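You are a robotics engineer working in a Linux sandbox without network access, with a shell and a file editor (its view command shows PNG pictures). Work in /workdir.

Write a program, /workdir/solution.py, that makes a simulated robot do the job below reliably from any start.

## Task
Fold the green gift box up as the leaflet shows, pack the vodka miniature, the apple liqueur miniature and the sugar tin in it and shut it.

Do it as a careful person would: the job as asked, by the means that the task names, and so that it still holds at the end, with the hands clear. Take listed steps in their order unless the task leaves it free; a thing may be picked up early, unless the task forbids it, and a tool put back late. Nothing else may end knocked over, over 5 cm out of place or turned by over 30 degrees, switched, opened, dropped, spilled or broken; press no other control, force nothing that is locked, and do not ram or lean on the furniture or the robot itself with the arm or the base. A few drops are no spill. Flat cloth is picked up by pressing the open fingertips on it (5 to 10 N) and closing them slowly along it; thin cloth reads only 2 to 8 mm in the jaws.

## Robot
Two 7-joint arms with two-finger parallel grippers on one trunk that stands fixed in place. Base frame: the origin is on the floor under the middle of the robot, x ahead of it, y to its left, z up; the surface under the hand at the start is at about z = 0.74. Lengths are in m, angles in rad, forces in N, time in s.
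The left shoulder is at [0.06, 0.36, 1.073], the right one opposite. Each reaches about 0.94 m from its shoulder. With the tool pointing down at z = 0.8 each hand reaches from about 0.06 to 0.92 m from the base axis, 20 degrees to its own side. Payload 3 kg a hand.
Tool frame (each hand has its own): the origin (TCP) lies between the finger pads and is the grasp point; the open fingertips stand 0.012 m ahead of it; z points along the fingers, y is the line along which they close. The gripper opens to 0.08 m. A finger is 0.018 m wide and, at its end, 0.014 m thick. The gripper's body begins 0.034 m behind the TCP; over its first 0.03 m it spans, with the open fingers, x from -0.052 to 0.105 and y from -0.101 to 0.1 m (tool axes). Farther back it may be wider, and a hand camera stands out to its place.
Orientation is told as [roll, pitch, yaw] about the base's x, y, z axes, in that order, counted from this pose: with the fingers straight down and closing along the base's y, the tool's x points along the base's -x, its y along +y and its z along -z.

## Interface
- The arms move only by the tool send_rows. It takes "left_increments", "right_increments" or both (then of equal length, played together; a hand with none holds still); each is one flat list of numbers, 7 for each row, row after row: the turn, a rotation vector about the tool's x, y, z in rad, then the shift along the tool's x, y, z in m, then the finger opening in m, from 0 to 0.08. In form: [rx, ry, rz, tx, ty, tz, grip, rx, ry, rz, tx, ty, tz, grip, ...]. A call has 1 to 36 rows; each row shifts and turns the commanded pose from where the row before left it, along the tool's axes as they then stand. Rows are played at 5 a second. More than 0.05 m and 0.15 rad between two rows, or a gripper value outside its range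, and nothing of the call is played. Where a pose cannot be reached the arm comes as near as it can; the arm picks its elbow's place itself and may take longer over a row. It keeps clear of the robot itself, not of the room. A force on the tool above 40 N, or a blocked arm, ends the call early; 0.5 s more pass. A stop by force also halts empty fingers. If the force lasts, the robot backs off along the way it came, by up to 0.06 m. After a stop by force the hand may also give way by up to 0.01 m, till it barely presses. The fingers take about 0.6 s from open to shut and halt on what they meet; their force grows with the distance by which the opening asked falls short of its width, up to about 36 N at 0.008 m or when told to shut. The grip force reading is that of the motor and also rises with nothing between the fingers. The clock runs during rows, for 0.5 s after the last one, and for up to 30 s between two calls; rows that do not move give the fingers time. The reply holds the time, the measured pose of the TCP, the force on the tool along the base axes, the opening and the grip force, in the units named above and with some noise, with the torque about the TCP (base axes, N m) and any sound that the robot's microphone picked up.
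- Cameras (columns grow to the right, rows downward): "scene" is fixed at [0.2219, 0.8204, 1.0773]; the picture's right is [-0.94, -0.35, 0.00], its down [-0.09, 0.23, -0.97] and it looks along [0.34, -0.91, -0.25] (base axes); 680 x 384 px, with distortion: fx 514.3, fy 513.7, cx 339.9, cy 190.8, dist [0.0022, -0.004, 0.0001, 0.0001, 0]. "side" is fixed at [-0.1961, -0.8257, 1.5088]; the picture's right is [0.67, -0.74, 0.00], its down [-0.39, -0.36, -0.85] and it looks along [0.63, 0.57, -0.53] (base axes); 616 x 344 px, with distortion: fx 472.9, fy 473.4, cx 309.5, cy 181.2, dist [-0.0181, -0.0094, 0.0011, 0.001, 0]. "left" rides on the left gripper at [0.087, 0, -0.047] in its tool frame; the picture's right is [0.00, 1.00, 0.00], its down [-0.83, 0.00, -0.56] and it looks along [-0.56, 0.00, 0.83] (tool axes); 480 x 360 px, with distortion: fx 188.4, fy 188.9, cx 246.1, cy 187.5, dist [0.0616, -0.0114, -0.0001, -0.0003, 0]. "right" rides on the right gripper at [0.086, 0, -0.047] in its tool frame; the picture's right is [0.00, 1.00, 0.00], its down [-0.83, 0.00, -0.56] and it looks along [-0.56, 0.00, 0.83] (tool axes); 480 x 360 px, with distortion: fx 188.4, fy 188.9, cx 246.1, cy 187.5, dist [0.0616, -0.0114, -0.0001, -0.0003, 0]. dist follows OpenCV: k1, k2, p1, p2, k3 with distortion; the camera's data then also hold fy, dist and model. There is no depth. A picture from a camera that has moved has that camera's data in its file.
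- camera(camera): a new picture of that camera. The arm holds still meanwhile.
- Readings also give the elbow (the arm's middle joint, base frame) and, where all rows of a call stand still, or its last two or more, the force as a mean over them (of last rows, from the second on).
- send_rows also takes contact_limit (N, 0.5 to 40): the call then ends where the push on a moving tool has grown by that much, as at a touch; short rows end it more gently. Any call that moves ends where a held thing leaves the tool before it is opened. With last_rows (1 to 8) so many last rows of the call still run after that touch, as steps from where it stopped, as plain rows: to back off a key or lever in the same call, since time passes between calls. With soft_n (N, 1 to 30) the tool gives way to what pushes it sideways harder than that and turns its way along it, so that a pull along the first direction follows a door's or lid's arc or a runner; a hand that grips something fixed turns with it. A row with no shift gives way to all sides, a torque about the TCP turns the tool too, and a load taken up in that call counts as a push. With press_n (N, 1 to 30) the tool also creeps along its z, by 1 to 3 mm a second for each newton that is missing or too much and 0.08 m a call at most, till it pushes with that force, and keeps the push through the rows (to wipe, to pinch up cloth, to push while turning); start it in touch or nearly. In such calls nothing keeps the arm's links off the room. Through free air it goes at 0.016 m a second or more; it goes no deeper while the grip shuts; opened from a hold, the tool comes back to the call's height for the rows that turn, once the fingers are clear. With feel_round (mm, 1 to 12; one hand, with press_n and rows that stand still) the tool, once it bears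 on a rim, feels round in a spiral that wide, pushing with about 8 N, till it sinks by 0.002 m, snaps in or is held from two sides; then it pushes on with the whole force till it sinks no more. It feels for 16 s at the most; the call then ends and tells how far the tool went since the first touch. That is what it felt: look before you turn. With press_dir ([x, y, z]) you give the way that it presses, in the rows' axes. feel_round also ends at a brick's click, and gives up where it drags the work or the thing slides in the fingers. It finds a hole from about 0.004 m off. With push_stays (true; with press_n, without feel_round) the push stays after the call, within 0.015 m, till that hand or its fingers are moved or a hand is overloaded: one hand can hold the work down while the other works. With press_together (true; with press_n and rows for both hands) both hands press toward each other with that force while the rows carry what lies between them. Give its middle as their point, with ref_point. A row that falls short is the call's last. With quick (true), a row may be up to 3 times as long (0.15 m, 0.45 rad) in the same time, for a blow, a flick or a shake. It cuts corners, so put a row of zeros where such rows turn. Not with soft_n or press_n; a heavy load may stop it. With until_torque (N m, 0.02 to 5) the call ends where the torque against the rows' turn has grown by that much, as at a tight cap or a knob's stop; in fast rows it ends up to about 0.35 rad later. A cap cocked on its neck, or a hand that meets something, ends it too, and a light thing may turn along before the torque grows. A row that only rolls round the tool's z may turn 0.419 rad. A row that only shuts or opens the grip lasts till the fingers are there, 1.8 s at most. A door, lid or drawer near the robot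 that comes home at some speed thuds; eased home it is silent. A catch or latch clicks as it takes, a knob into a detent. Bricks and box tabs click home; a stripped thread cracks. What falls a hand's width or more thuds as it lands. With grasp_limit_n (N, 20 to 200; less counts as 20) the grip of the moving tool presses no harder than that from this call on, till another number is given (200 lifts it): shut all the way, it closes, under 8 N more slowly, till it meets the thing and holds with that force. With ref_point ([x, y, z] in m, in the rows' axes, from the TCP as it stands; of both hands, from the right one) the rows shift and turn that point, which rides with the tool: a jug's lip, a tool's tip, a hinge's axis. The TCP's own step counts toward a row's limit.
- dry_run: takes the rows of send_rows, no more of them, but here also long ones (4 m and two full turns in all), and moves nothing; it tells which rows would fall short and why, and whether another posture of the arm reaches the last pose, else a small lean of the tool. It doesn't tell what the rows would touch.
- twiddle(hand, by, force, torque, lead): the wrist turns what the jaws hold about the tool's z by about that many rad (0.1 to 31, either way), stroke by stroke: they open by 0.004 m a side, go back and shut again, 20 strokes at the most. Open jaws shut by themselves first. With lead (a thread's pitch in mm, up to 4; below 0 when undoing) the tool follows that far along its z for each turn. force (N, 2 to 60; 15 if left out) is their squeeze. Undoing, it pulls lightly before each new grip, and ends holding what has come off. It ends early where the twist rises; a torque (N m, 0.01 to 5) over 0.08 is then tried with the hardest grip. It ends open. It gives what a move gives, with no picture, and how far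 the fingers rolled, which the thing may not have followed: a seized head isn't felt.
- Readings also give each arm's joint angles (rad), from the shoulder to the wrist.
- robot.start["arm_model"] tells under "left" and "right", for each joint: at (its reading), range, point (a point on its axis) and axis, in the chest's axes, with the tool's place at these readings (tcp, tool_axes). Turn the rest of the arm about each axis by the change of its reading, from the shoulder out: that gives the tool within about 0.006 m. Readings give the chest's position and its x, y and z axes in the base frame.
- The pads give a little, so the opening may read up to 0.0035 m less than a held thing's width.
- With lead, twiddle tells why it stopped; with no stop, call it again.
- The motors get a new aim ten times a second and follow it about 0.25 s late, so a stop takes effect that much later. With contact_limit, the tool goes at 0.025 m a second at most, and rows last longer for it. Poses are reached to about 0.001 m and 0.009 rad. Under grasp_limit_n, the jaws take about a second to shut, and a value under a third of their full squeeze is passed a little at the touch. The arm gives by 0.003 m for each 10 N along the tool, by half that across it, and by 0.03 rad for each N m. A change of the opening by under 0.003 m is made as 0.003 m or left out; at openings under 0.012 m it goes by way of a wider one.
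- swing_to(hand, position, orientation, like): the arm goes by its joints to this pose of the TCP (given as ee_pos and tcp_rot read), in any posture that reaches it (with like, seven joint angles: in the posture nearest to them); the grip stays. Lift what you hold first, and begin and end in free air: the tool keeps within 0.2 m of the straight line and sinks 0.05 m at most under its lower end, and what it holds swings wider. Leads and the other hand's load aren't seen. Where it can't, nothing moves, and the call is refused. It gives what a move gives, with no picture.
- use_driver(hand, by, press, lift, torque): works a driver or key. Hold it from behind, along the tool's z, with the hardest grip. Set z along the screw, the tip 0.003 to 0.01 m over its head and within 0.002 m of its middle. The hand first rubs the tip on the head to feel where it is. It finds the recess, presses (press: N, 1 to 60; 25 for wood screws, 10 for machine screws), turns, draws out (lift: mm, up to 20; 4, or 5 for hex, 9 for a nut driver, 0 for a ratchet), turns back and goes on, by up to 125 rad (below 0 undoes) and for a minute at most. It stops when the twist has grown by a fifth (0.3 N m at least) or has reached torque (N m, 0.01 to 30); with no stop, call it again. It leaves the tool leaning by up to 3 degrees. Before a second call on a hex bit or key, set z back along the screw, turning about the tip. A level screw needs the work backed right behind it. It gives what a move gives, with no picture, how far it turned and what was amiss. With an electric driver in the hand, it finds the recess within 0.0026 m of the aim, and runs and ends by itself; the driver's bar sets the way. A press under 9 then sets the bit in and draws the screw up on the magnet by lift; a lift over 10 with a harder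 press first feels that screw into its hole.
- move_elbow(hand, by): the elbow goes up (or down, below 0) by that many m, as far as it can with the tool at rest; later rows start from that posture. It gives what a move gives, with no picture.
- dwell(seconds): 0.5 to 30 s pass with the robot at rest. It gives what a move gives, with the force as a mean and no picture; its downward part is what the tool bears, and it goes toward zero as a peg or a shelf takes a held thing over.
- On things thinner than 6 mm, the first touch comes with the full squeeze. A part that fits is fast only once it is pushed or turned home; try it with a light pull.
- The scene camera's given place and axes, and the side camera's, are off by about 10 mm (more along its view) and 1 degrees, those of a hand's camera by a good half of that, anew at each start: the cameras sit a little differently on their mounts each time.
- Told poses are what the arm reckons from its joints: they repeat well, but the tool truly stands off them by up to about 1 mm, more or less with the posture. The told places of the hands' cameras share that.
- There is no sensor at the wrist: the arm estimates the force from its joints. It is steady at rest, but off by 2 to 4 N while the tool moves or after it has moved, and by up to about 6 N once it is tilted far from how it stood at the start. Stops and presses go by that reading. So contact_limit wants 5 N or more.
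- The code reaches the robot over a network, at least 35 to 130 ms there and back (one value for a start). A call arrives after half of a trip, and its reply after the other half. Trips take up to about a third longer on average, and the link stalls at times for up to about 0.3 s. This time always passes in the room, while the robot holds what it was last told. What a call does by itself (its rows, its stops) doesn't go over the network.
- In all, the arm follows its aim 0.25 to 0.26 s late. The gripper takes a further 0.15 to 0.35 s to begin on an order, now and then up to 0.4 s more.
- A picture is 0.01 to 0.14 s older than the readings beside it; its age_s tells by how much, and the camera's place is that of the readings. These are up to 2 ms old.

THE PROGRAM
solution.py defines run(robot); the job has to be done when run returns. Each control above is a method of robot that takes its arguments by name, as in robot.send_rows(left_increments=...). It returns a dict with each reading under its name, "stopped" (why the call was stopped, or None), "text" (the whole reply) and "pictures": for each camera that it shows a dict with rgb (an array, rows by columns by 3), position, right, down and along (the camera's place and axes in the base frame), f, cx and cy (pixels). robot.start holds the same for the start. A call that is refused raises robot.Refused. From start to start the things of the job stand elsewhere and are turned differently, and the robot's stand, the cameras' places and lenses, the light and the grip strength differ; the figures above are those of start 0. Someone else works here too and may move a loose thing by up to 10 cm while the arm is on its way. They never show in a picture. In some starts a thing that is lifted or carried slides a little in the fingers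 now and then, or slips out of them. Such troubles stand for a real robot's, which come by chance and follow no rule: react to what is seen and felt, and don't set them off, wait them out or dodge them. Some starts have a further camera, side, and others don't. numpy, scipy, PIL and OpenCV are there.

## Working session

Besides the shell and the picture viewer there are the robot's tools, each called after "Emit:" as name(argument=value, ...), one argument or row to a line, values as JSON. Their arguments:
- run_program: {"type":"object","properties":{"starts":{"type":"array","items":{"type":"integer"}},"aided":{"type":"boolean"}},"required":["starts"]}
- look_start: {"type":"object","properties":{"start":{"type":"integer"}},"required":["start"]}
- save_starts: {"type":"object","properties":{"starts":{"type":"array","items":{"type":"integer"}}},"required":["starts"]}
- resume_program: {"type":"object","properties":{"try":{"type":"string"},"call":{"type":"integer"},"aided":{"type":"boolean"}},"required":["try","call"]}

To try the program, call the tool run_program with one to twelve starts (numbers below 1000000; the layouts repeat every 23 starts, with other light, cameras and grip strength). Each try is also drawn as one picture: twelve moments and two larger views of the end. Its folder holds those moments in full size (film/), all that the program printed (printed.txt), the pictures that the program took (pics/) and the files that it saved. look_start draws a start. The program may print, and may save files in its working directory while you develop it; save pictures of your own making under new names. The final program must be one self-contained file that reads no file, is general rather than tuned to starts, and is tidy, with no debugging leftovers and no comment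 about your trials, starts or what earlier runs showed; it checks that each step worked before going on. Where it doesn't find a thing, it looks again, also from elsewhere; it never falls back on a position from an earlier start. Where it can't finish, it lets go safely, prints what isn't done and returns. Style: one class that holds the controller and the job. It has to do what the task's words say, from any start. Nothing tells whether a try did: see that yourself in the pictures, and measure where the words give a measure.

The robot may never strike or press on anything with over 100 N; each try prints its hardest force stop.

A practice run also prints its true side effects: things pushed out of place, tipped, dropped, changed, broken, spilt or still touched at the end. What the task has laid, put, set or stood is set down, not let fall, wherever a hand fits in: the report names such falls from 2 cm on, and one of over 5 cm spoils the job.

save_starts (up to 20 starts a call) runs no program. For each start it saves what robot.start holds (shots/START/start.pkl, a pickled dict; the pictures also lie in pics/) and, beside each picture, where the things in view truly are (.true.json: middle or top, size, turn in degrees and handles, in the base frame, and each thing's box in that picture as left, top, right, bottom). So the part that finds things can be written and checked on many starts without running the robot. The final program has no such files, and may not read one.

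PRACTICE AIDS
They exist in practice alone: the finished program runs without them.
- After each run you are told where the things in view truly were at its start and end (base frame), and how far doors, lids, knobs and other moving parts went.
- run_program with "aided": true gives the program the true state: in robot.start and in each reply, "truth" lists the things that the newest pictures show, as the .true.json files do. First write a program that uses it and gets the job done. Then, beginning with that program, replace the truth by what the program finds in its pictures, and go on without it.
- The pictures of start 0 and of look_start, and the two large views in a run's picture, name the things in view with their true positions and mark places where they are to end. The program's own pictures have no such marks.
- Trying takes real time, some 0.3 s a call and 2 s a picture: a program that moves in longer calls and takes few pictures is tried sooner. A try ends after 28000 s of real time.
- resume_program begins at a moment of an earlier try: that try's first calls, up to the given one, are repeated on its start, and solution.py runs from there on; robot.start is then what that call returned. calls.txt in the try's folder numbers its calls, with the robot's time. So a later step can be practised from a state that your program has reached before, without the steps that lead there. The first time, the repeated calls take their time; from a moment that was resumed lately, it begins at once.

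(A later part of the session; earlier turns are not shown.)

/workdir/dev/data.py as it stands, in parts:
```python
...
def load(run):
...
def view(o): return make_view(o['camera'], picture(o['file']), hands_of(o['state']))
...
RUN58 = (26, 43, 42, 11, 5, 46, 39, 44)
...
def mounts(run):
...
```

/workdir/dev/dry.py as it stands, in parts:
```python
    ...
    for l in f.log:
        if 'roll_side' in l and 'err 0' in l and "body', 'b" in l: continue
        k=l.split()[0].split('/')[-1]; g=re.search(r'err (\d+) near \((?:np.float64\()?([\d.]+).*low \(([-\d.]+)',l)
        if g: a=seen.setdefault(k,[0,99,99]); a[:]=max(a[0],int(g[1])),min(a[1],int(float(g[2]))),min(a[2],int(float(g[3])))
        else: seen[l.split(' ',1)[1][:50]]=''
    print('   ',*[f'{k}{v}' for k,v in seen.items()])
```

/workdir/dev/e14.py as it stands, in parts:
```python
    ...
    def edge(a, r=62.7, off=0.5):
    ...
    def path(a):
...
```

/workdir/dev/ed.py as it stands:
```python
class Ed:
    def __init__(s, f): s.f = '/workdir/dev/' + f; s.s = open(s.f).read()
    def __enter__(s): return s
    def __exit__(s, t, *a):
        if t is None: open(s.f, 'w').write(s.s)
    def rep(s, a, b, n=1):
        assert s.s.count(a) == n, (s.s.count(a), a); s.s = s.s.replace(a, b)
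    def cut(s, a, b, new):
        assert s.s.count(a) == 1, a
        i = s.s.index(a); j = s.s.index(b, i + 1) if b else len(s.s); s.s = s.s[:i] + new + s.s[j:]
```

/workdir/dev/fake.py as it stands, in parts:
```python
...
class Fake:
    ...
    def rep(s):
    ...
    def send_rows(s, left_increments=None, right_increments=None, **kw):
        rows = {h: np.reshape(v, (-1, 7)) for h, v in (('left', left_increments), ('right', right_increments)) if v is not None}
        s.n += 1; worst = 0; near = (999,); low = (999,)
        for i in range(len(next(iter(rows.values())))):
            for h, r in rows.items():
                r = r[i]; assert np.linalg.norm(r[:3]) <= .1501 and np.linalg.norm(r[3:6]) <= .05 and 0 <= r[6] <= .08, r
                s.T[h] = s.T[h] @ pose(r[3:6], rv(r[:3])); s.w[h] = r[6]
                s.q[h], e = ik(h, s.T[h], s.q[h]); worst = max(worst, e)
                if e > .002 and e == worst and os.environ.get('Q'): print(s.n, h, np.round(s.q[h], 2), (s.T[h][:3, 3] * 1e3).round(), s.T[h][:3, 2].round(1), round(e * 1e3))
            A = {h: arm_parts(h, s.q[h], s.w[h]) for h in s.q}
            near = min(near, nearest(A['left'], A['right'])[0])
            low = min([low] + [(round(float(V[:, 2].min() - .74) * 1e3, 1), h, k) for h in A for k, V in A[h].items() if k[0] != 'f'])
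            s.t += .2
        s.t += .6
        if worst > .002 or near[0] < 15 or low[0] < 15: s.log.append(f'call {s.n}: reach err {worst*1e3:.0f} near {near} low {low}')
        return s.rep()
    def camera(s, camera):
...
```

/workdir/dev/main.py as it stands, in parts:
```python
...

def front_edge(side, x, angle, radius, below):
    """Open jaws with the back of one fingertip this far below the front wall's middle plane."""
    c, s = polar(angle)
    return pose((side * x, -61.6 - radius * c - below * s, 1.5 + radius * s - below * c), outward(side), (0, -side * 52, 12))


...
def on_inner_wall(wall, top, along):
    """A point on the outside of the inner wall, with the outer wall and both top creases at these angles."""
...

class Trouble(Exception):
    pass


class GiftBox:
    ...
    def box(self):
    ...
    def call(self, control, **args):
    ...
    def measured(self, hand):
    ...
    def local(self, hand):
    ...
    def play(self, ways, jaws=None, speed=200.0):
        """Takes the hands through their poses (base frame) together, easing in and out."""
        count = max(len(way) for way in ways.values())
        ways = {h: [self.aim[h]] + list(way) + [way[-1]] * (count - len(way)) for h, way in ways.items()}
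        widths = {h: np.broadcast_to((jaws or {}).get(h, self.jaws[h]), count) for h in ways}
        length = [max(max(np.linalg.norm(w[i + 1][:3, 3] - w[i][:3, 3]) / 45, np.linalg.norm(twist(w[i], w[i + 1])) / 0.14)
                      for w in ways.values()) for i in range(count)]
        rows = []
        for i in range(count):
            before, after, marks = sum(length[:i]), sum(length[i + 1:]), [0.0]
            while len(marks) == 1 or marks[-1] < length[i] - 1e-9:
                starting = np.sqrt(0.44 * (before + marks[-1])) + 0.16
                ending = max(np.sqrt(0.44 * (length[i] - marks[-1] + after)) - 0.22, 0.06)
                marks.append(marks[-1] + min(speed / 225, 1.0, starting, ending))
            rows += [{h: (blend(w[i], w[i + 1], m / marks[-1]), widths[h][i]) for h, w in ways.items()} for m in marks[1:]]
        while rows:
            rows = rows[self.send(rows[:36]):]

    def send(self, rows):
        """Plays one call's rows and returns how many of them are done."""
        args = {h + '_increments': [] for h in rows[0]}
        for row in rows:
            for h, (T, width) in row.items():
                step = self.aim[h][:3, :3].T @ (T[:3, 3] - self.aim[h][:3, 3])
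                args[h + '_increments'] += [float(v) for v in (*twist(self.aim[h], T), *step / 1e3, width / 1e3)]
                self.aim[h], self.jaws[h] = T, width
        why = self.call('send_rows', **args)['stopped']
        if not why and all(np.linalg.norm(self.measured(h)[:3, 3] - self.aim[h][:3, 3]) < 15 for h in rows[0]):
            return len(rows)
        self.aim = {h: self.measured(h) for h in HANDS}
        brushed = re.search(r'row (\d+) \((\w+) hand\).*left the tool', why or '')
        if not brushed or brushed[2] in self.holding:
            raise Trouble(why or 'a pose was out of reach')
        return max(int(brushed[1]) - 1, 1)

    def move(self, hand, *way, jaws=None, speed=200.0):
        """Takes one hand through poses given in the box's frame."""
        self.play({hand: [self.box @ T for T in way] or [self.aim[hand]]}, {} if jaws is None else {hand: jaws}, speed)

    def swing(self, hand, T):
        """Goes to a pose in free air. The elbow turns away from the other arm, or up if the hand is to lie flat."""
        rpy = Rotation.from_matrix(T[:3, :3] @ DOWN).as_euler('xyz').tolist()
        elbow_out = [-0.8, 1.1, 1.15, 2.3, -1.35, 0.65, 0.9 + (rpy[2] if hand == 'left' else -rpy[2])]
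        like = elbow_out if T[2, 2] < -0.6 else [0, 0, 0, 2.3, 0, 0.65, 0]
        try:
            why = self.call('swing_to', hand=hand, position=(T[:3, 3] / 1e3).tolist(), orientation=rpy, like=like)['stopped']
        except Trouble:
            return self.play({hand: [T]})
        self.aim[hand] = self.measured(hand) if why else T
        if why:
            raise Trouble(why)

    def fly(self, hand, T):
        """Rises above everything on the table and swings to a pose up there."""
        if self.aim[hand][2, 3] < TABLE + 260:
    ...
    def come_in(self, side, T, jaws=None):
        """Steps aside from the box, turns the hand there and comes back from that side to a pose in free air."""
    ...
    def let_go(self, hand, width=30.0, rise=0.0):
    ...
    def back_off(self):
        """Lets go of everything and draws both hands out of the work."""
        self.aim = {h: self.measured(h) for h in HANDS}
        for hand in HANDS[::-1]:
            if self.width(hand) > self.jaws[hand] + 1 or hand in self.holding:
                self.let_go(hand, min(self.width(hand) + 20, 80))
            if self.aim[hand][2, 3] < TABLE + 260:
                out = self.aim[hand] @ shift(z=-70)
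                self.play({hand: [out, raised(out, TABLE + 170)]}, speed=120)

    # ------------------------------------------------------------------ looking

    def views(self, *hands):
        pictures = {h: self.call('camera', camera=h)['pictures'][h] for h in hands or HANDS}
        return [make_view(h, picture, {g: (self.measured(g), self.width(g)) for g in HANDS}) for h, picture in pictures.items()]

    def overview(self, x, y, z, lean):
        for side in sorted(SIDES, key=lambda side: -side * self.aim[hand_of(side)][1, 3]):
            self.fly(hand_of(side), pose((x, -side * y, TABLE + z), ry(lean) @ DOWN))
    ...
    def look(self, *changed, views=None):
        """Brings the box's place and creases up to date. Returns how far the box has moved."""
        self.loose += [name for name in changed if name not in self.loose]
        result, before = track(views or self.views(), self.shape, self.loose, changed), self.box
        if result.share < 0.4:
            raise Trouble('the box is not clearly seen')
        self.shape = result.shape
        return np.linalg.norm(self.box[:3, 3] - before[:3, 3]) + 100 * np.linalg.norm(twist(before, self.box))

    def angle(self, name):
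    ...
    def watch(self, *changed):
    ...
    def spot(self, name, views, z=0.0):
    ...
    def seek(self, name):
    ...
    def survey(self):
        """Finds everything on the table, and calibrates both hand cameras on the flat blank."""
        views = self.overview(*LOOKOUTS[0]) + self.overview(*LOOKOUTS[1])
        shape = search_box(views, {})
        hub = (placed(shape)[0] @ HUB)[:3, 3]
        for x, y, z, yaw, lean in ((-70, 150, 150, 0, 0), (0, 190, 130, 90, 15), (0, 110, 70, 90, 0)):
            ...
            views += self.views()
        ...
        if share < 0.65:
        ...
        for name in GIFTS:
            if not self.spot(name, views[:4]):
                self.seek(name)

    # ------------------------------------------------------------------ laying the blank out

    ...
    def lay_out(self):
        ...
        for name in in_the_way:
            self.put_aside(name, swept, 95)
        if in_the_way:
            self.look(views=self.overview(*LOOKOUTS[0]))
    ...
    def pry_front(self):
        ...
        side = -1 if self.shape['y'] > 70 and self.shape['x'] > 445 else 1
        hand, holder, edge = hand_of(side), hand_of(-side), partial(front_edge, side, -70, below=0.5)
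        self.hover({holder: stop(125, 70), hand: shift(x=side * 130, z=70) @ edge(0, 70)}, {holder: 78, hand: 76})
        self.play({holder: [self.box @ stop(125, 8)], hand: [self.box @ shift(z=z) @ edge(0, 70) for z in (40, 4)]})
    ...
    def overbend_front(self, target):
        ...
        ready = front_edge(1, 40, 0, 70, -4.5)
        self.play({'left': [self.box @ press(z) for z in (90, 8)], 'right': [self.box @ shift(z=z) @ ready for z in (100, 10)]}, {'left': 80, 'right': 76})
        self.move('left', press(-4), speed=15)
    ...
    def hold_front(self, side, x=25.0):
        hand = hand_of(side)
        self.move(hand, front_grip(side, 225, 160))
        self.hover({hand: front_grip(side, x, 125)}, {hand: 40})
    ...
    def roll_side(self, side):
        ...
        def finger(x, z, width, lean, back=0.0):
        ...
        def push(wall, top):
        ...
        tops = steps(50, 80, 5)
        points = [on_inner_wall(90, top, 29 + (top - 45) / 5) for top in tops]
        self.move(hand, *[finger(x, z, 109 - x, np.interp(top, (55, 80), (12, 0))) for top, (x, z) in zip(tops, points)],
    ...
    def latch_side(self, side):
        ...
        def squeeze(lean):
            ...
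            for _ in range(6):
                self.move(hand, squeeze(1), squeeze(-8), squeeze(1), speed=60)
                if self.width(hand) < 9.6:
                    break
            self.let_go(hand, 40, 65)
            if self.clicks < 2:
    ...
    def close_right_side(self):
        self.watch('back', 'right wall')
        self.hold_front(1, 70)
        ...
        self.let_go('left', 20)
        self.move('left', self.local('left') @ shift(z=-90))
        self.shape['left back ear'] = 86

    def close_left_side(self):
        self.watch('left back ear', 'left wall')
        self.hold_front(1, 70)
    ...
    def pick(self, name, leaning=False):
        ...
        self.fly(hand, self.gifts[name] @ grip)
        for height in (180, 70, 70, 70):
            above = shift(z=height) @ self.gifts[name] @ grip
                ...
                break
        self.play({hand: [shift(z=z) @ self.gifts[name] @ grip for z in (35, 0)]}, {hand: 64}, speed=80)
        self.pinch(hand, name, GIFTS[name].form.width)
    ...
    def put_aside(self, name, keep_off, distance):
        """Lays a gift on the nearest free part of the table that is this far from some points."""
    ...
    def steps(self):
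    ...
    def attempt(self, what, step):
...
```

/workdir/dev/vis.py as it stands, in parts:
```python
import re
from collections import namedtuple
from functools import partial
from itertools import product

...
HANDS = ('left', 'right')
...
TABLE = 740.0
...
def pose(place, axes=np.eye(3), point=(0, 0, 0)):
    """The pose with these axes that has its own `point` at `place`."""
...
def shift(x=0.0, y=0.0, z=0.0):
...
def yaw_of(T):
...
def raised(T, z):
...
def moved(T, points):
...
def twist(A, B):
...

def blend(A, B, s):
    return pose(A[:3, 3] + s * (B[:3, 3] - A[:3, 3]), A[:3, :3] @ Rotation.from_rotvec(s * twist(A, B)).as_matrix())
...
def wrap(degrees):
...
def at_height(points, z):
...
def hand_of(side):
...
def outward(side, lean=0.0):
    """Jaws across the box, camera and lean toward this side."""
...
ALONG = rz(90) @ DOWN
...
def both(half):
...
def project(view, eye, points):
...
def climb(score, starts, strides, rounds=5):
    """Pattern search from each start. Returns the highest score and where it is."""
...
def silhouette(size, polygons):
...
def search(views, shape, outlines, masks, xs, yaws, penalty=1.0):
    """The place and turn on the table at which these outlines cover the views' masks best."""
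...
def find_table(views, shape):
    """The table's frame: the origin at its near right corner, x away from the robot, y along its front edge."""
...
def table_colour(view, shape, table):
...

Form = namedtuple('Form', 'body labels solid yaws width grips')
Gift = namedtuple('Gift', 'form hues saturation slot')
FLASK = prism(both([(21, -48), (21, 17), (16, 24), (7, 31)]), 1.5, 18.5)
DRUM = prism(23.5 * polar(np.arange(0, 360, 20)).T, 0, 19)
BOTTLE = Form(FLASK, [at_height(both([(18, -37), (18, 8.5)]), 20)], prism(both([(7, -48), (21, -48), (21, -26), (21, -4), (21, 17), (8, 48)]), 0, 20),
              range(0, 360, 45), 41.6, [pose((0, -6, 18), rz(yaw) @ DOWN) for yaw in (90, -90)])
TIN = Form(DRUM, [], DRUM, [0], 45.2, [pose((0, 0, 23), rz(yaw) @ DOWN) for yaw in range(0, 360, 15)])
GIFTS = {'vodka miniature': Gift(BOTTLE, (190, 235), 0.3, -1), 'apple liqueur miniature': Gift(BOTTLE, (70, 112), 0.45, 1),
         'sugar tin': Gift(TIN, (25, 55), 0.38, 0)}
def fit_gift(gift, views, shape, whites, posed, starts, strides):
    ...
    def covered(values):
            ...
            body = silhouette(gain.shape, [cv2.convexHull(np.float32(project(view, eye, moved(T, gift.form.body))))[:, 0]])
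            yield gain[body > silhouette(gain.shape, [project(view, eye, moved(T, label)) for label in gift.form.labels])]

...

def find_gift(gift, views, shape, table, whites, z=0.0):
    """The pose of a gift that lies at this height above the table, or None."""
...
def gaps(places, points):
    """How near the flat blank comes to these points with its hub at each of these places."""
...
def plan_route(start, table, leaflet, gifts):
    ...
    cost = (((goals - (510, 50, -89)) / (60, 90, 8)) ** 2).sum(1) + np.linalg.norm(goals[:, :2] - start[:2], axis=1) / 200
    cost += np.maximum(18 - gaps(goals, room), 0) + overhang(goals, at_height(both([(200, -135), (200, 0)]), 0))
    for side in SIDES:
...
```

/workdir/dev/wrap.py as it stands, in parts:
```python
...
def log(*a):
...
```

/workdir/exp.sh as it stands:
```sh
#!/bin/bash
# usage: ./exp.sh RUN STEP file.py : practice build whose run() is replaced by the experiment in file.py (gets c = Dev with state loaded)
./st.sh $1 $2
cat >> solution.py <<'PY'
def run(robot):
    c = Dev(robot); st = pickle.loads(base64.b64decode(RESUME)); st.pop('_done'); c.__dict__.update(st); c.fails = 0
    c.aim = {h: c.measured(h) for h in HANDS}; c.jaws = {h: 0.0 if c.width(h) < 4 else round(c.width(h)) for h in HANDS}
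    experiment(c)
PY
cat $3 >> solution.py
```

```bash
cd /workdir/dev && python3 - <<'E'
from ed import Ed
with Ed('fake.py') as e:
    e.rep("            near = min(near,", """            for h in rows:
                f = (s.T[h][:3, 3] - .207 * s.T[h][:3, 2]) * 1e3; r = np.hypot(f[0] - 60, f[1] - (360 if h == 'left' else -360))
                if 1010 < f[2] < 1180 and r < 295: body[h + ' shoulder'] = min(body.get(h + ' shoulder', 999), round(r))
                for u in (-.1, .1):
                    p = (s.T[h] @ (0, u, -.034, 1)) * 1e3
                    if p[2] < 830 and p[0] < 128: body[h + ' stand'] = min(body.get(h + ' stand', 999), round(p[0]))
            near = min(near,""")
    e.rep("near = (999,); low = (999,)", "near = (999,); low = (999,); body = {}")
    e.rep("        s.t += .6\n", "        s.t += .6\n        if body: s.log.append(f'body {body}')\n")
with Ed('dry.py') as e:
    e.rep("else: seen[l.split(' ',1)[1][:50]]=''", "else: seen[(k+' ' if 'body' in l else '')+l.split(' ',1)[1][:50].replace('body ','')]=''")
    e.rep("if 'roll_side' in l and", "if ('roll_side' in l or 'latch_side' in l) and")
with Ed('main.py') as e:
    e.rep("def front_edge(side, x, angle, radius, below):", "def front_edge(side, x, angle, radius, below, width=76):")
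    e.rep("outward(side), (0, -side * 52, 12))", "outward(side), (0, -side * (width / 2 + 14), 12))")
    e.rep("partial(front_edge, side, -70, below=0.5)", "partial(front_edge, side, -70, below=0.5, width=44)")
    e.rep("hand: shift(x=side * 130, z=70) @ edge(0, 70)}, {holder: 78, hand: 76})", "hand: shift(x=side * 70, z=55) @ edge(0, 70)}, {holder: 78, hand: 44})")
E
cd ..; (python3 dev/dry.py 0 1 2 3 4 5 6 7 8 9 10 > /tmp/d1 & python3 dev/dry.py 11 12 13 14 15 16 17 18 19 20 21 22 > /tmp/d2; wait); cat /tmp/d1 /tmp/d2 | grep -v 'The box' | cut -c1-700
```

```text
0 calls 291 t 612 [518. 112. 267.]    sugar tin leaning=True fault 0 tilt 0 close_right_side[0, 9, 26] let_go[0, 11, 26]
1 calls 267 t 562 [470.  30. -90.]    pry_front[0, 11, 40] close_right_side[0, 9, 26] let_go[0, 11, 26]
2 calls 268 t 568 [470.  -2. -87.]    pry_front[0, 11, 40] close_right_side[0, 9, 26] let_go[0, 11, 26] come_in {'left shoulder': 291}
3 calls 304 t 629 [454.  58. -87.]    sugar tin leaning=True fault 0 tilt 0 pry_front[0, 11, 40] close_right_side[0, 9, 26] let_go[0, 11, 26] come_in {'left shoulder': 269} vodka miniature leaning=True fault 0 tilt 20
4 calls 267 t 565 [454. 142. -93.]    close_right_side[0, 9, 26] let_go[0, 11, 26] close_right_side {'left shoulder': 291} come_in {'left shoulder': 288}
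5 calls 268 t 567 [494. 168. -87.]    close_right_side[0, 9, 26] let_go[0, 11, 26]
6 calls 267 t 562 [510.  -0. -90.]    pry_front[0, 11, 40] close_right_side[0, 9, 26] let_go[0, 11, 26]
7 calls 268 t 566 [470.  88. -87.]    close_right_side[0, 9, 26] let_go[0, 11, 26] come_in {'left shoulder': 285}
8 calls 268 t 567 [438.  40. -90.]    pry_front[0, 11, 40] close_right_side[0, 9, 26] let_go[0, 11, 26] come_in {'left shoulder': 269}
9 calls 268 t 565 [438. 102. -93.]    pry_front[0, 11, 40] close_right_side[0, 9, 26] let_go[0, 11, 26] close_right_side {'left shoulder': 289} come_in {'left shoulder': 277}
10 calls 297 t 620 [470. 108. -87.]    sugar tin leaning=True fault 0 tilt 0 close_right_side[0, 9, 26] let_go[0, 11, 26] come_in {'left shoulder': 285}
11 calls 276 t 583 [390. 202. -93.]    pry_front {'right stand': 126} pry_front {'right stand': 128} pry_front[0, 11, 40] overbend_front {'right stand': 105} hold_front {'left shoulder': 289} hover {'left shoulder': 276} leave_front {'left shoulder': 277} overbend_front_ear {'left shoulder': 254} overbend_front_ear[10, 71, 44] close_right_side[0, 9, 26] let_go[0, 11, 26] close_right_side {'left shoulder': 217} come_in {'left shoulder': 217}
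12 calls 267 t 564 [462.  30. -90.]    pry_front[0, 11, 40] close_right_side[0, 9, 26] let_go[0, 11, 26] come_in {'left shoulder': 294}
13 calls 262 t 555 [520.  38. -85.]    pry_front[0, 11, 40] close_right_side[0, 9, 26] let_go[0, 11, 26]
14 calls 268 t 565 [462.  -0. -90.]    pry_front[0, 11, 40] close_right_side[0, 9, 26] let_go[0, 11, 26]
15 calls 268 t 568 [470. 110. -90.]    close_right_side[0, 9, 26] let_go[0, 11, 26]
16 calls 267 t 565 [462. 100. -90.]    close_right_side[0, 9, 26] let_go[0, 11, 26] come_in {'left shoulder': 289}
17 calls 267 t 565 [422. 122. -93.]    pry_front[0, 11, 40] overbend_front_ear {'left shoulder': 279} close_right_side[0, 9, 26] let_go[0, 11, 26] close_right_side {'left shoulder': 267} come_in {'left shoulder': 258}
18 calls 267 t 564 [502.  60. -90.]    pry_front[0, 11, 40] close_right_side[0, 9, 26] let_go[0, 11, 26]
19 calls 279 t 592 [446. 142. -93.]    close_right_side[0, 9, 26] let_go[0, 11, 26] close_right_side {'left shoulder': 283} come_in {'left shoulder': 280}
20 calls 308 t 653 [478.  38. -87.]    sugar tin leaning=True fault 0 tilt 0 pry_front[0, 11, 40] close_right_side[0, 9, 26] let_go[0, 11, 26] come_in {'left shoulder': 294}
21 calls 282 t 596 [470.  10. -90.]    pry_front[0, 11, 40] close_right_side[0, 9, 26] let_go[0, 11, 26] vodka miniature leaning=True fault 0 tilt 14
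22 calls 267 t 564 [454.  62. -93.]    pry_front[0, 11, 40] close_right_side[0, 9, 26] let_go[0, 11, 26]
```

```bash
cd /workdir/dev && cat > /tmp/gt.py <<'E'
import sys,time; sys.path.insert(0,'/workdir/dev')
from data import *
err={}
for n in RUN58:
    run=f'058_start{n}'; O=load(run); s=mounts(run); V=[view(o) for o in O[:2]]
    tb=find_table(V,s); wh={v['name']:table_colour(v,s,tb) for v in V}
    for o in O:
        if not o['tag'].startswith('above'): continue
        v=view(o); tcp=v['hands'][o['camera']][0][:3,3]
        for k,g in GIFTS.items():
            t=o['truth'].get(k)
            if t and t['at']==o['n'] and np.linalg.norm(np.array(t['centre'][:2])*1e3-tcp[:2])<90:
                T=find_gift(g,[v],s,tb,wh)
                err.setdefault((k[:5],int(round((tcp[2]-740)/50)*50)),[]).append(None if T is None else (round(float(np.linalg.norm(T[:2,3]-np.array(t['centre'][:2])*1e3)),1),round(wrap(yaw_of(T)-t['yaw']))*abs(g.slot)))
for k in sorted(err): print(k,*err[k])
O=load('061_start3'); st=pickle.load(open('/workdir/runs/061_start3/after_0.pkl','rb'))
T=find_gift(GIFTS['sugar tin'],[view(o) for o in O if o['n']==23],st['shape'],st['table'],st['whites']); print(T is not None and T[:2,3])
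E
python3 /tmp/gt.py; python3 - <<'E'
from ed import Ed
with Ed('vis.py') as e:
    e.cut("            yield gain[body >", "def find_gift(", """            label = silhouette(gain.shape, [project(view, eye, moved(T, gift.form.label))])
            yield gain[body > label], (gain[label > 0] > 0).sum()

    best = climb(lambda values: sum(plain.sum() + on_label for plain, on_label in covered(values)), starts, strides)[1]
    return posed(*best) if any((plain > 0).sum() > 0.3 * len(plain) + 12 for plain, _ in covered(best)) else None


""")
    e.rep("'body labels solid", "'body label solid")
    e.rep("Form(FLASK, [at_height(both([(18, -37), (18, 8.5)]), 20)],", "Form(FLASK, at_height(both([(18, -37), (18, 8.5)]), 20),")
    e.rep("TIN = Form(DRUM, [], DRUM,", "TIN = Form(DRUM, DRUM[18:] * (0.85, 0.85, 1), DRUM,")
E
python3 /tmp/gt.py
```

```text
Traceback (most recent call last):
  File "/tmp/gt.py", line 13, in <module>
    T=find_gift(g,[v],s,tb,wh)
  File "/workdir/dev/vis.py", line 489, in find_gift
    points = ground(view, eye_of(view, shape), z + 12)[0][blocks(tinted(view, whites[view['name']], gift.hues, gift.saturation)) > 0.4]
                                                                              ~~~~~~^^^^^^^^^^^^^^
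KeyError: 'right'
Traceback (most recent call last):
  File "/tmp/gt.py", line 13, in <module>
    T=find_gift(g,[v],s,tb,wh)
  File "/workdir/dev/vis.py", line 490, in find_gift
    points = ground(view, eye_of(view, shape), z + 12)[0][blocks(tinted(view, whites[view['name']], gift.hues, gift.saturation)) > 0.4]
                                                                              ~~~~~~^^^^^^^^^^^^^^
KeyError: 'right'
```

```bash
cd /workdir/dev && python3 - <<'E'
from data import *
print([(o['tag'],o['camera']) for o in load('058_start43')])
E
sed -i "s/V=\[view(o) for o in O\[:2\]\]/V=[view(o) for o in O if o['tag']=='over'][:2]/" /tmp/gt.py; python3 /tmp/gt.py; sed -i 's/plain.sum() + on_label for/plain.sum() + 0 * on_label for/' vis.py; python3 /tmp/gt.py;  sed -i 's/plain.sum() + 0 \* on_label for/plain.sum() + on_label for/' vis.py
```

```text
[('', 'scene'), ('', 'left'), ('', 'right'), ('over', 'left'), ('over', 'right'), ('over', 'left'), ('over', 'right'), ('cal', 'left'), ('cal', 'right'), ('cal', 'left'), ('cal', 'right'), ('cal', 'left'), ('cal', 'right'), ('above vodka miniature', 'right'), ('held vodka miniature', 'right'), ('above apple liqueur miniature', 'right'), ('held apple liqueur miniature', 'right'), ('above sugar tin', 'left'), ('held sugar tin', 'left')]
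('apple', 100) (2.4, 1) (2.8, -1) (0.7, 0) (5.2, 0) (1.8, -1) (2.7, 1)
('sugar', 100) (2.1, 0) (2.1, 0) (2.3, 0) (1.1, 0) (1.4, 0) (1.9, 0)
('vodka', 100) (2.0, -1) (2.5, 0) (0.3, 2) (3.8, 1) (1.8, -1) (2.6, 0)
[581.65976235  87.94758135]
('apple', 100) (1.0, 2) (1.9, 1) (1.2, 0) (4.6, -1) (1.8, -1) (2.3, 3)
('sugar', 100) (2.6, 0) (5.0, 0) (3.2, 0) (3.8, 0) (4.3, 0) (4.8, 0)
('vodka', 100) (1.8, 0) (2.6, 1) (0.8, 0) (3.3, 0) (2.3, -2) (2.2, 0)
[581.15976235  87.94758135]
```

```bash
cd /workdir/dev && python3 - <<'E'
from ed import Ed
with Ed('vis.py') as e:
    e.rep("cost += np.maximum(18 - gaps(goals, room), 0)", "cost += np.maximum(20 - gaps(goals, room), 0) ** 2 / 20")
    e.rep("def blend(A, B, s):", '''def apart(A, B, radius=0.0):
    """How far two poses differ, for a thing of this radius."""
    return np.linalg.norm(A[:3, 3] - B[:3, 3]) + radius * np.linalg.norm(twist(A, B))


def blend(A, B, s):''')
    e.rep("import re\nfrom collections import namedtuple\n", "import re\nfrom collections import namedtuple\nfrom contextlib import suppress\n")
with Ed('main.py') as e:
    e.rep("def front_edge(side, x, angle, radius, below, width=76):", "def front_edge(side, x, angle, radius, below):")
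    e.rep('"""Open jaws with the back', '"""Jaws 44 mm apart, with the back')
    e.rep("outward(side), (0, -side * (width / 2 + 14), 12))", "outward(side), (0, -side * 36, 12))")
    e.rep("below=0.5, width=44)", "below=0.5)")
    e.rep("{'left': 80, 'right': 76})", "{'left': 80, 'right': 44})")
    e.rep("""        length = [max(max(np.linalg.norm(w[i + 1][:3, 3] - w[i][:3, 3]) / 45, np.linalg.norm(twist(w[i], w[i + 1])) / 0.14)
                      for w in ways.values()) for i in range(count)]
""", """        length = [max(rows_between(w[i], w[i + 1]) for w in ways.values()) for i in range(count)]
""")
    e.rep("class Trouble(Exception):", '''def rows_between(A, B):
    return max(apart(A, B) / 45, np.linalg.norm(twist(A, B)) / 0.135)


class Trouble(Exception):''')
    e.cut("    def send(self, rows):", "    def move(", '''    def send(self, rows):
        """Plays one call's rows and returns how many of them are done. A row on the way may fall short, the last one hardly."""
        args = {h + '_increments': [] for h in rows[0]}
        for row in rows:
            for h, (T, width) in row.items():
                T = blend(self.aim[h], T, 1.1 / max(rows_between(self.aim[h], T), 1.1))
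                step = self.aim[h][:3, :3].T @ (T[:3, 3] - self.aim[h][:3, 3])
                args[h + '_increments'] += [float(v) for v in (*twist(self.aim[h], T), *step / 1e3, width / 1e3)]
                self.aim[h], self.jaws[h] = T, width
        reply = self.call('send_rows', **args)
        why, short = reply['stopped'], re.search(r'out of reach.*?row (\\d+)', reply['text'])
        if why or short:
            self.aim = {h: self.measured(h) for h in HANDS}
        if why:
            brushed = re.search(r'row (\\d+) \\((\\w+) hand\\).*left the tool', why)
            if not brushed or brushed[2] in self.holding:
                raise Trouble(why)
            return max(int(brushed[1]) - 1, 1)
        if short and int(short[1]) < len(rows):
            return int(short[1])
        if any(apart(self.measured(h), T) > 15 for h, (T, _) in rows[-1].items()):
            raise Trouble('a pose was out of reach')
        return len(rows)

''')
    e.cut("        for hand in HANDS[::-1]:\n            if self.width(hand)", "    # ------------------------------------------------------------------ looking", '''        for hand in HANDS[::-1]:
            with suppress(Trouble):
                if self.width(hand) > self.jaws[hand] + 1 or hand in self.holding:
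                    self.let_go(hand, min(self.width(hand) + 20, 80))
                if self.aim[hand][2, 3] < TABLE + 260:
                    out = self.aim[hand] @ shift(z=-60)
                    self.play({hand: [out, raised(out, TABLE + 150)]}, speed=120)

''')
    e.rep("return np.linalg.norm(self.box[:3, 3] - before[:3, 3]) + 100 * np.linalg.norm(twist(before, self.box))", "return apart(before, self.box, 100)")
    e.rep('''                self.move(hand, squeeze(1), squeeze(-8), squeeze(1), speed=60)
                if self.width(hand) < 9.6:
                    break
''', '''                self.move(hand, squeeze(1))
                flat = self.width(hand) < 9.6
                self.move(hand, squeeze(-9))
                if flat:
                    break
''')
    e.cut("        hand = hand_of(side)\n        self.come_in(side, finger(245", "        points = [on_inner_wall(90, top", '''        def shove(x):
            return finger(x, 44, -80, 40)

        hand = hand_of(side)
        if self.angle(hand + ' wall') < 38:
            self.come_in(side, finger(245, 42, 44, 12, 14), jaws=44)
            self.move(hand, *[push(*a) for a in ((20, 2), (30, 2), (42, 4), (55, 6), (70, 10), (84, 15), (88, 25), (90, 35), (90, 45))], speed=65)
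            tops = steps(50, 80, 5)
        else:  # a side that has sprung back stays curled, so the outer finger has to lead
            self.come_in(side, shove(210), jaws=80)
            self.move(hand, shove(106), speed=50)
            tops = steps(65, 80, 5)
        self.shape.update({hand + ' wall': 50, hand + ' top': 50, hand + ' inner': 55})
''')
    e.rep("self.watch('back', 'right wall')", "self.watch('back', 'right wall', 'right top', 'right inner')")
    e.rep("self.watch('left back ear', 'left wall')", "self.watch('left back ear', 'left wall', 'left top', 'left inner')")
    e.rep("        self.move('left', self.local('left') @ shift(z=-90))\n", "        self.move('left', shift(z=35) @ self.local('left'), pose((-115, 0, 125), ALONG))\n")
    e.cut("        for height in (180, 70, 70, 70):", "        self.play({hand: [shift(z=z) @ self.gifts[name] @ grip for z in (35, 0)]}", '''        for height in (180, 70, 45, 110, 70):
            expected = self.gifts[name]
            above = shift(z=height) @ expected @ grip
            self.play({hand: [raised(above, self.aim[hand][2, 3]), above]}, {hand: 80})
            seen = self.spot(name, self.views(hand))
            if apart(expected, self.gifts[name], 50) > 35:
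                raise Trouble(f'the {name} is no longer where it was')
            if seen and height < 120 and apart(expected, self.gifts[name], 50) < 8:
                break
        else:
            raise Trouble(f'the {name} is not clearly seen')
''')
    e.rep("            self.put_aside(name, swept, 95)\n", "            self.seek(name)\n            self.put_aside(name, swept, 95)\n")
    e.rep("        self.aim[hand] = self.measured(hand) if why else T\n        if why:\n            raise Trouble(why)\n", "        if why:\n            raise Trouble(why)\n        self.aim[hand] = T\n")
E
cat > y4.py <<'E'
def experiment(c):
    c.holding = {'left': 'back ear'}; c.shape.update({'back': 88, 'left back ear': 65, 'right wall': 50, 'right top': 50, 'right inner': 55}); c.loose.append('back')
    GiftBox.back_off(c)
    for what, step in c.steps()[5:]:
        log('==', what)
        if not c.attempt(what, step): break
E
cd ..; python3 dev/dry.py 11 17 3 | cut -c1-600; FAILS=2 ./exp.sh 061_start20 4 dev/y4.py
```

```text
The box is folded, packed and shut.
11 calls 278 t 584 [390. 202. -93.]    pry_front {'right stand': 126} pry_front {'right stand': 128} pry_front[0, 11, 40] overbend_front {'right stand': 121} hold_front {'left shoulder': 289} hover {'left shoulder': 276} leave_front {'left shoulder': 277} overbend_front_ear {'left shoulder': 254} overbend_front_ear[10, 71, 44] close_right_side[0, 0, 26] let_go[0, 2, 26] close_right_side {'left shoulder': 273} come_in[0, 3, 99] leave_front[0, 10, 91]
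The box is folded, packed and shut.
17 calls 269 t 567 [422. 122. -93.]    pry_front[0, 11, 40] overbend_front_ear {'left shoulder': 279} close_right_side[0, 0, 26] let_go[0, 2, 26] come_in[0, 3, 99] leave_front[0, 10, 91]
The box is folded, packed and shut.
3 calls 308 t 630 [446.  58. -87.]    sugar tin leaning=True fault 0 tilt 0 pry_front[0, 11, 40] overbend_front_ear {'left shoulder': 295} close_right_side[0, 0, 26] let_go[0, 2, 26] come_in[0, 3, 99] leave_front[0, 10, 91] vodka miniature leaning=True fault 0 tilt 20
resume 061_start20 call 198
```

Emit:
resume_program(
  try="061_start20",
  call=248,
  aided=true,
)

```text
start 20: the program crashed; ended at 1162 s after 298 calls; force stops 3, the hardest at 64 N; side effects: none; picture: runs/064_start20/film.png
truly, at the start (base frame, m): green gift box middle [0.554, -0.059, 0.741], turned 70.0 degrees; vodka miniature middle [0.599, -0.337, 0.75], turned -93.0 degrees; green gift box inside top [0.55, -0.057, 0.743], turned 70.0 degrees; apple liqueur miniature middle [0.338, -0.18, 0.75], turned -97.0 degrees; sugar tin middle [0.75, 0.105, 0.749], turned 44.0 degrees; green gift box right inner wall middle [0.623, 0.133, 0.741], turned to 0.0 degrees (shut 90.0, open 0.0); green gift box right wall top middle [0.611, 0.101, 0.741], turned to 0.0 degrees (shut 90.0, open 0.0); green gift box right outer wall middle [0.599, 0.068, 0.741], turned to 0.0 degrees (shut 90.0, open 0.0); green gift box right front ear middle [0.683, 0.03, 0.741], turned to -0.0 degrees (shut 90.0, open 0.0); green gift box right back ear middle [0.511, 0.092, 0.741], turned to 0.0 degrees (shut 90.0, open 0.0); green gift box left front ear middle [0.596, -0.21, 0.741], turned to -0.0 degrees (shut 90.0, open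 0.0); green gift box left inner wall middle [0.484, -0.251, 0.741], turned to 0.0 degrees (shut 90.0, open 0.0); green gift box left wall top middle [0.496, -0.218, 0.741], turned to 0.0 degrees (shut 90.0, open 0.0); green gift box left outer wall middle [0.508, -0.186, 0.741], turned to 0.0 degrees (shut 90.0, open 0.0); green gift box right lid wing middle [0.418, 0.113, 0.741], turned to 0.0 degrees (shut 90.0, open 0.0); gift box leaflet middle [0.86, -0.198, 0.873], turned -101.0 degrees
truly, at the end (base frame, m): green gift box middle [0.511, 0.034, 0.741], turned -82.0 degrees; vodka miniature middle [0.502, 0.084, 0.753], turned -82.0 degrees; green gift box inside top [0.515, 0.034, 0.743], turned -82.0 degrees; apple liqueur miniature middle [0.513, -0.018, 0.753], turned -81.0 degrees; sugar tin middle [0.509, 0.031, 0.752], turned 52.0 degrees; green gift box right lid wing middle [0.522, -0.055, 0.826], turned to 95.4 degrees (shut 90.0, open 0.0); green gift box right wall top middle [0.525, -0.066, 0.805], turned to 81.7 degrees (shut 90.0, open 0.0); green gift box right outer wall middle [0.526, -0.069, 0.773], turned to 89.6 degrees (shut 90.0, open 0.0); green gift box tuck flap middle [0.453, 0.026, 0.878], turned to 47.6 degrees (shut 90.0, open 0.0); green gift box right inner wall middle [0.525, -0.062, 0.774], turned to 97.6 degrees (shut 90.0, open 0.0); green gift box right front ear middle [0.492, -0.07, 0.771], turned to 89.6 degrees (shut 90.0, open 0.0); green gift box right back ear middle [0.558, -0.061, 0.771], turned to 89.6 degrees (shut 90.0, open 0.0); green gift box lid middle [0.525, 0.036, 0.843], turned to 48.7 degrees (shut 90.0, open 0.0); green gift box front wall middle [0.451, 0.025, 0.773], turned to 91.0 degrees (shut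 90.0, open 0.0); green gift box back wall middle [0.572, 0.042, 0.773], turned to 91.2 degrees (shut 90.0, open 0.0); green gift box left lid wing middle [0.498, 0.122, 0.826], turned to 95.6 degrees (shut 90.0, open 0.0)
truly, parts that move: green gift box right inner wall turns from 90 (shut) to 0 (open) degrees: 0 at the start, -1.2 to 119.6 on the way, 97.6 at the end; green gift box right wall top turns from 90 (shut) to 0 (open) degrees: 0 at the start, -1.7 to 98.8 on the way, 81.7 at the end; green gift box right outer wall turns from 90 (shut) to 0 (open) degrees: 0 at the start, -7.5 to 90.4 on the way, 89.6 at the end; green gift box right front ear turns from 90 (shut) to 0 (open) degrees: -0 at the start, -27.8 to 145.4 on the way, 89.6 at the end; green gift box right back ear turns from 90 (shut) to 0 (open) degrees: 0 at the start, 0 to 145.3 on the way, 89.6 at the end; green gift box left front ear turns from 90 (shut) to 0 (open) degrees: -0 at the start, -27.8 to 146.6 on the way, 89.6 at the end; green gift box left inner wall turns from 90 (shut) to 0 (open) degrees: 0 at the start, -1.1 to 115.4 on the way, 98.1 at the end; green gift box left wall top turns from 90 (shut) to 0 (open) degrees: 0 at the start, -1.7 to 99.3 on the way, 81.2 at the end
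eld thing left the tool; the commanded pose is now the measured one
  (call 306)
Could not shut the lid: the lid does not stay shut
  (call 490)
Could not shut the lid: stopped in row 15 (right hand): the force on the tool passed its limit at 64 N (the readings are from after the stop) (hand on the other arm); the commanded pose is now the measured one
  (call 493)
Traceback (most recent call last):
  File "solution.py", line 1285, in attempt
    step()
    ~~~~^^
  File "solution.py", line 1259, in shut_lid
    self.watch('lid', 'tuck')
    ~~~~~~~~~~^^^^^^^^^^^^^^^
  File "solution.py", line 797, in watch
    self.come_in(side, watching(side), jaws=80)
    ~~~~~~~~~~~~^^^^^^^^^^^^^^^^^^^^^^^^^^^^^^^
  File "solution.py", line 731, in come_in
    self.move(hand, raised(here, 150), pose((side * 290, np.clip(here[1, 3], -10, 80), max(here[2, 3], 170)), here[:3, :3]))
    ~~~~~~~~~^^^^^^^^^^^^^^^^^^^^^^^^^^^^^^^^^^^^^^^^^^^^^^^^^^^^^^^^^^^^^^^^^^^^^^^^^^^^^^^^^^^^^^^^^^^^^^^^^^^^^^^^^^^^^^^
  File "solution.py", line 707, in move
    self.play({hand: [self.box @ T for T in way] or [self.aim[hand]]}, {} if jaws is None else {hand: jaws}, speed)
    ~~~~~~~~~^^^^^^^^^^^^^^^^^^^^^^^^^^^^^^^^^^^^^^^^^^^^^^^^^^^^^^^^^^^^^^^^^^^^^^^^^^^^^^^^^^^^^^^^^^^^^^^^^^^^^^
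  File "solution.py", line 679, in play
    rows = rows[self.send(rows[:36]):]
                ~~~~~~~~~^^^^^^^^^^^
  File "solution.py", line 697, in send
    raise Trouble(why)
<run_path>.Trouble: stopped in row 15 (right hand): the force on the tool passed its limit at 64 N (the readings are from after the stop) (hand on the other arm); the commanded pose is now the measured one

During handling of the above exception, another exception occurred:

Traceback (most recent call last):
  File "solution.py", line 1382, in run
    experiment(c)
    ~~~~~~~~~~^^^
  File "solution.py", line 1388, in experiment
    if not c.attempt(what, step): break
           ~~~~~~~~~^^^^^^^^^^^^
  File "solution.py", line 1289, in attempt
    self.back_off()
    ~~~~~~~~~~~~~^^
  File "solution.py", line 1360, in back_off
    if s.fails > FAILS: s.call('camera', camera='scene'); s.views(); raise StopIteration
                                                                     ^^^^^^^^^^^^^^^^^^^
StopIteration
```

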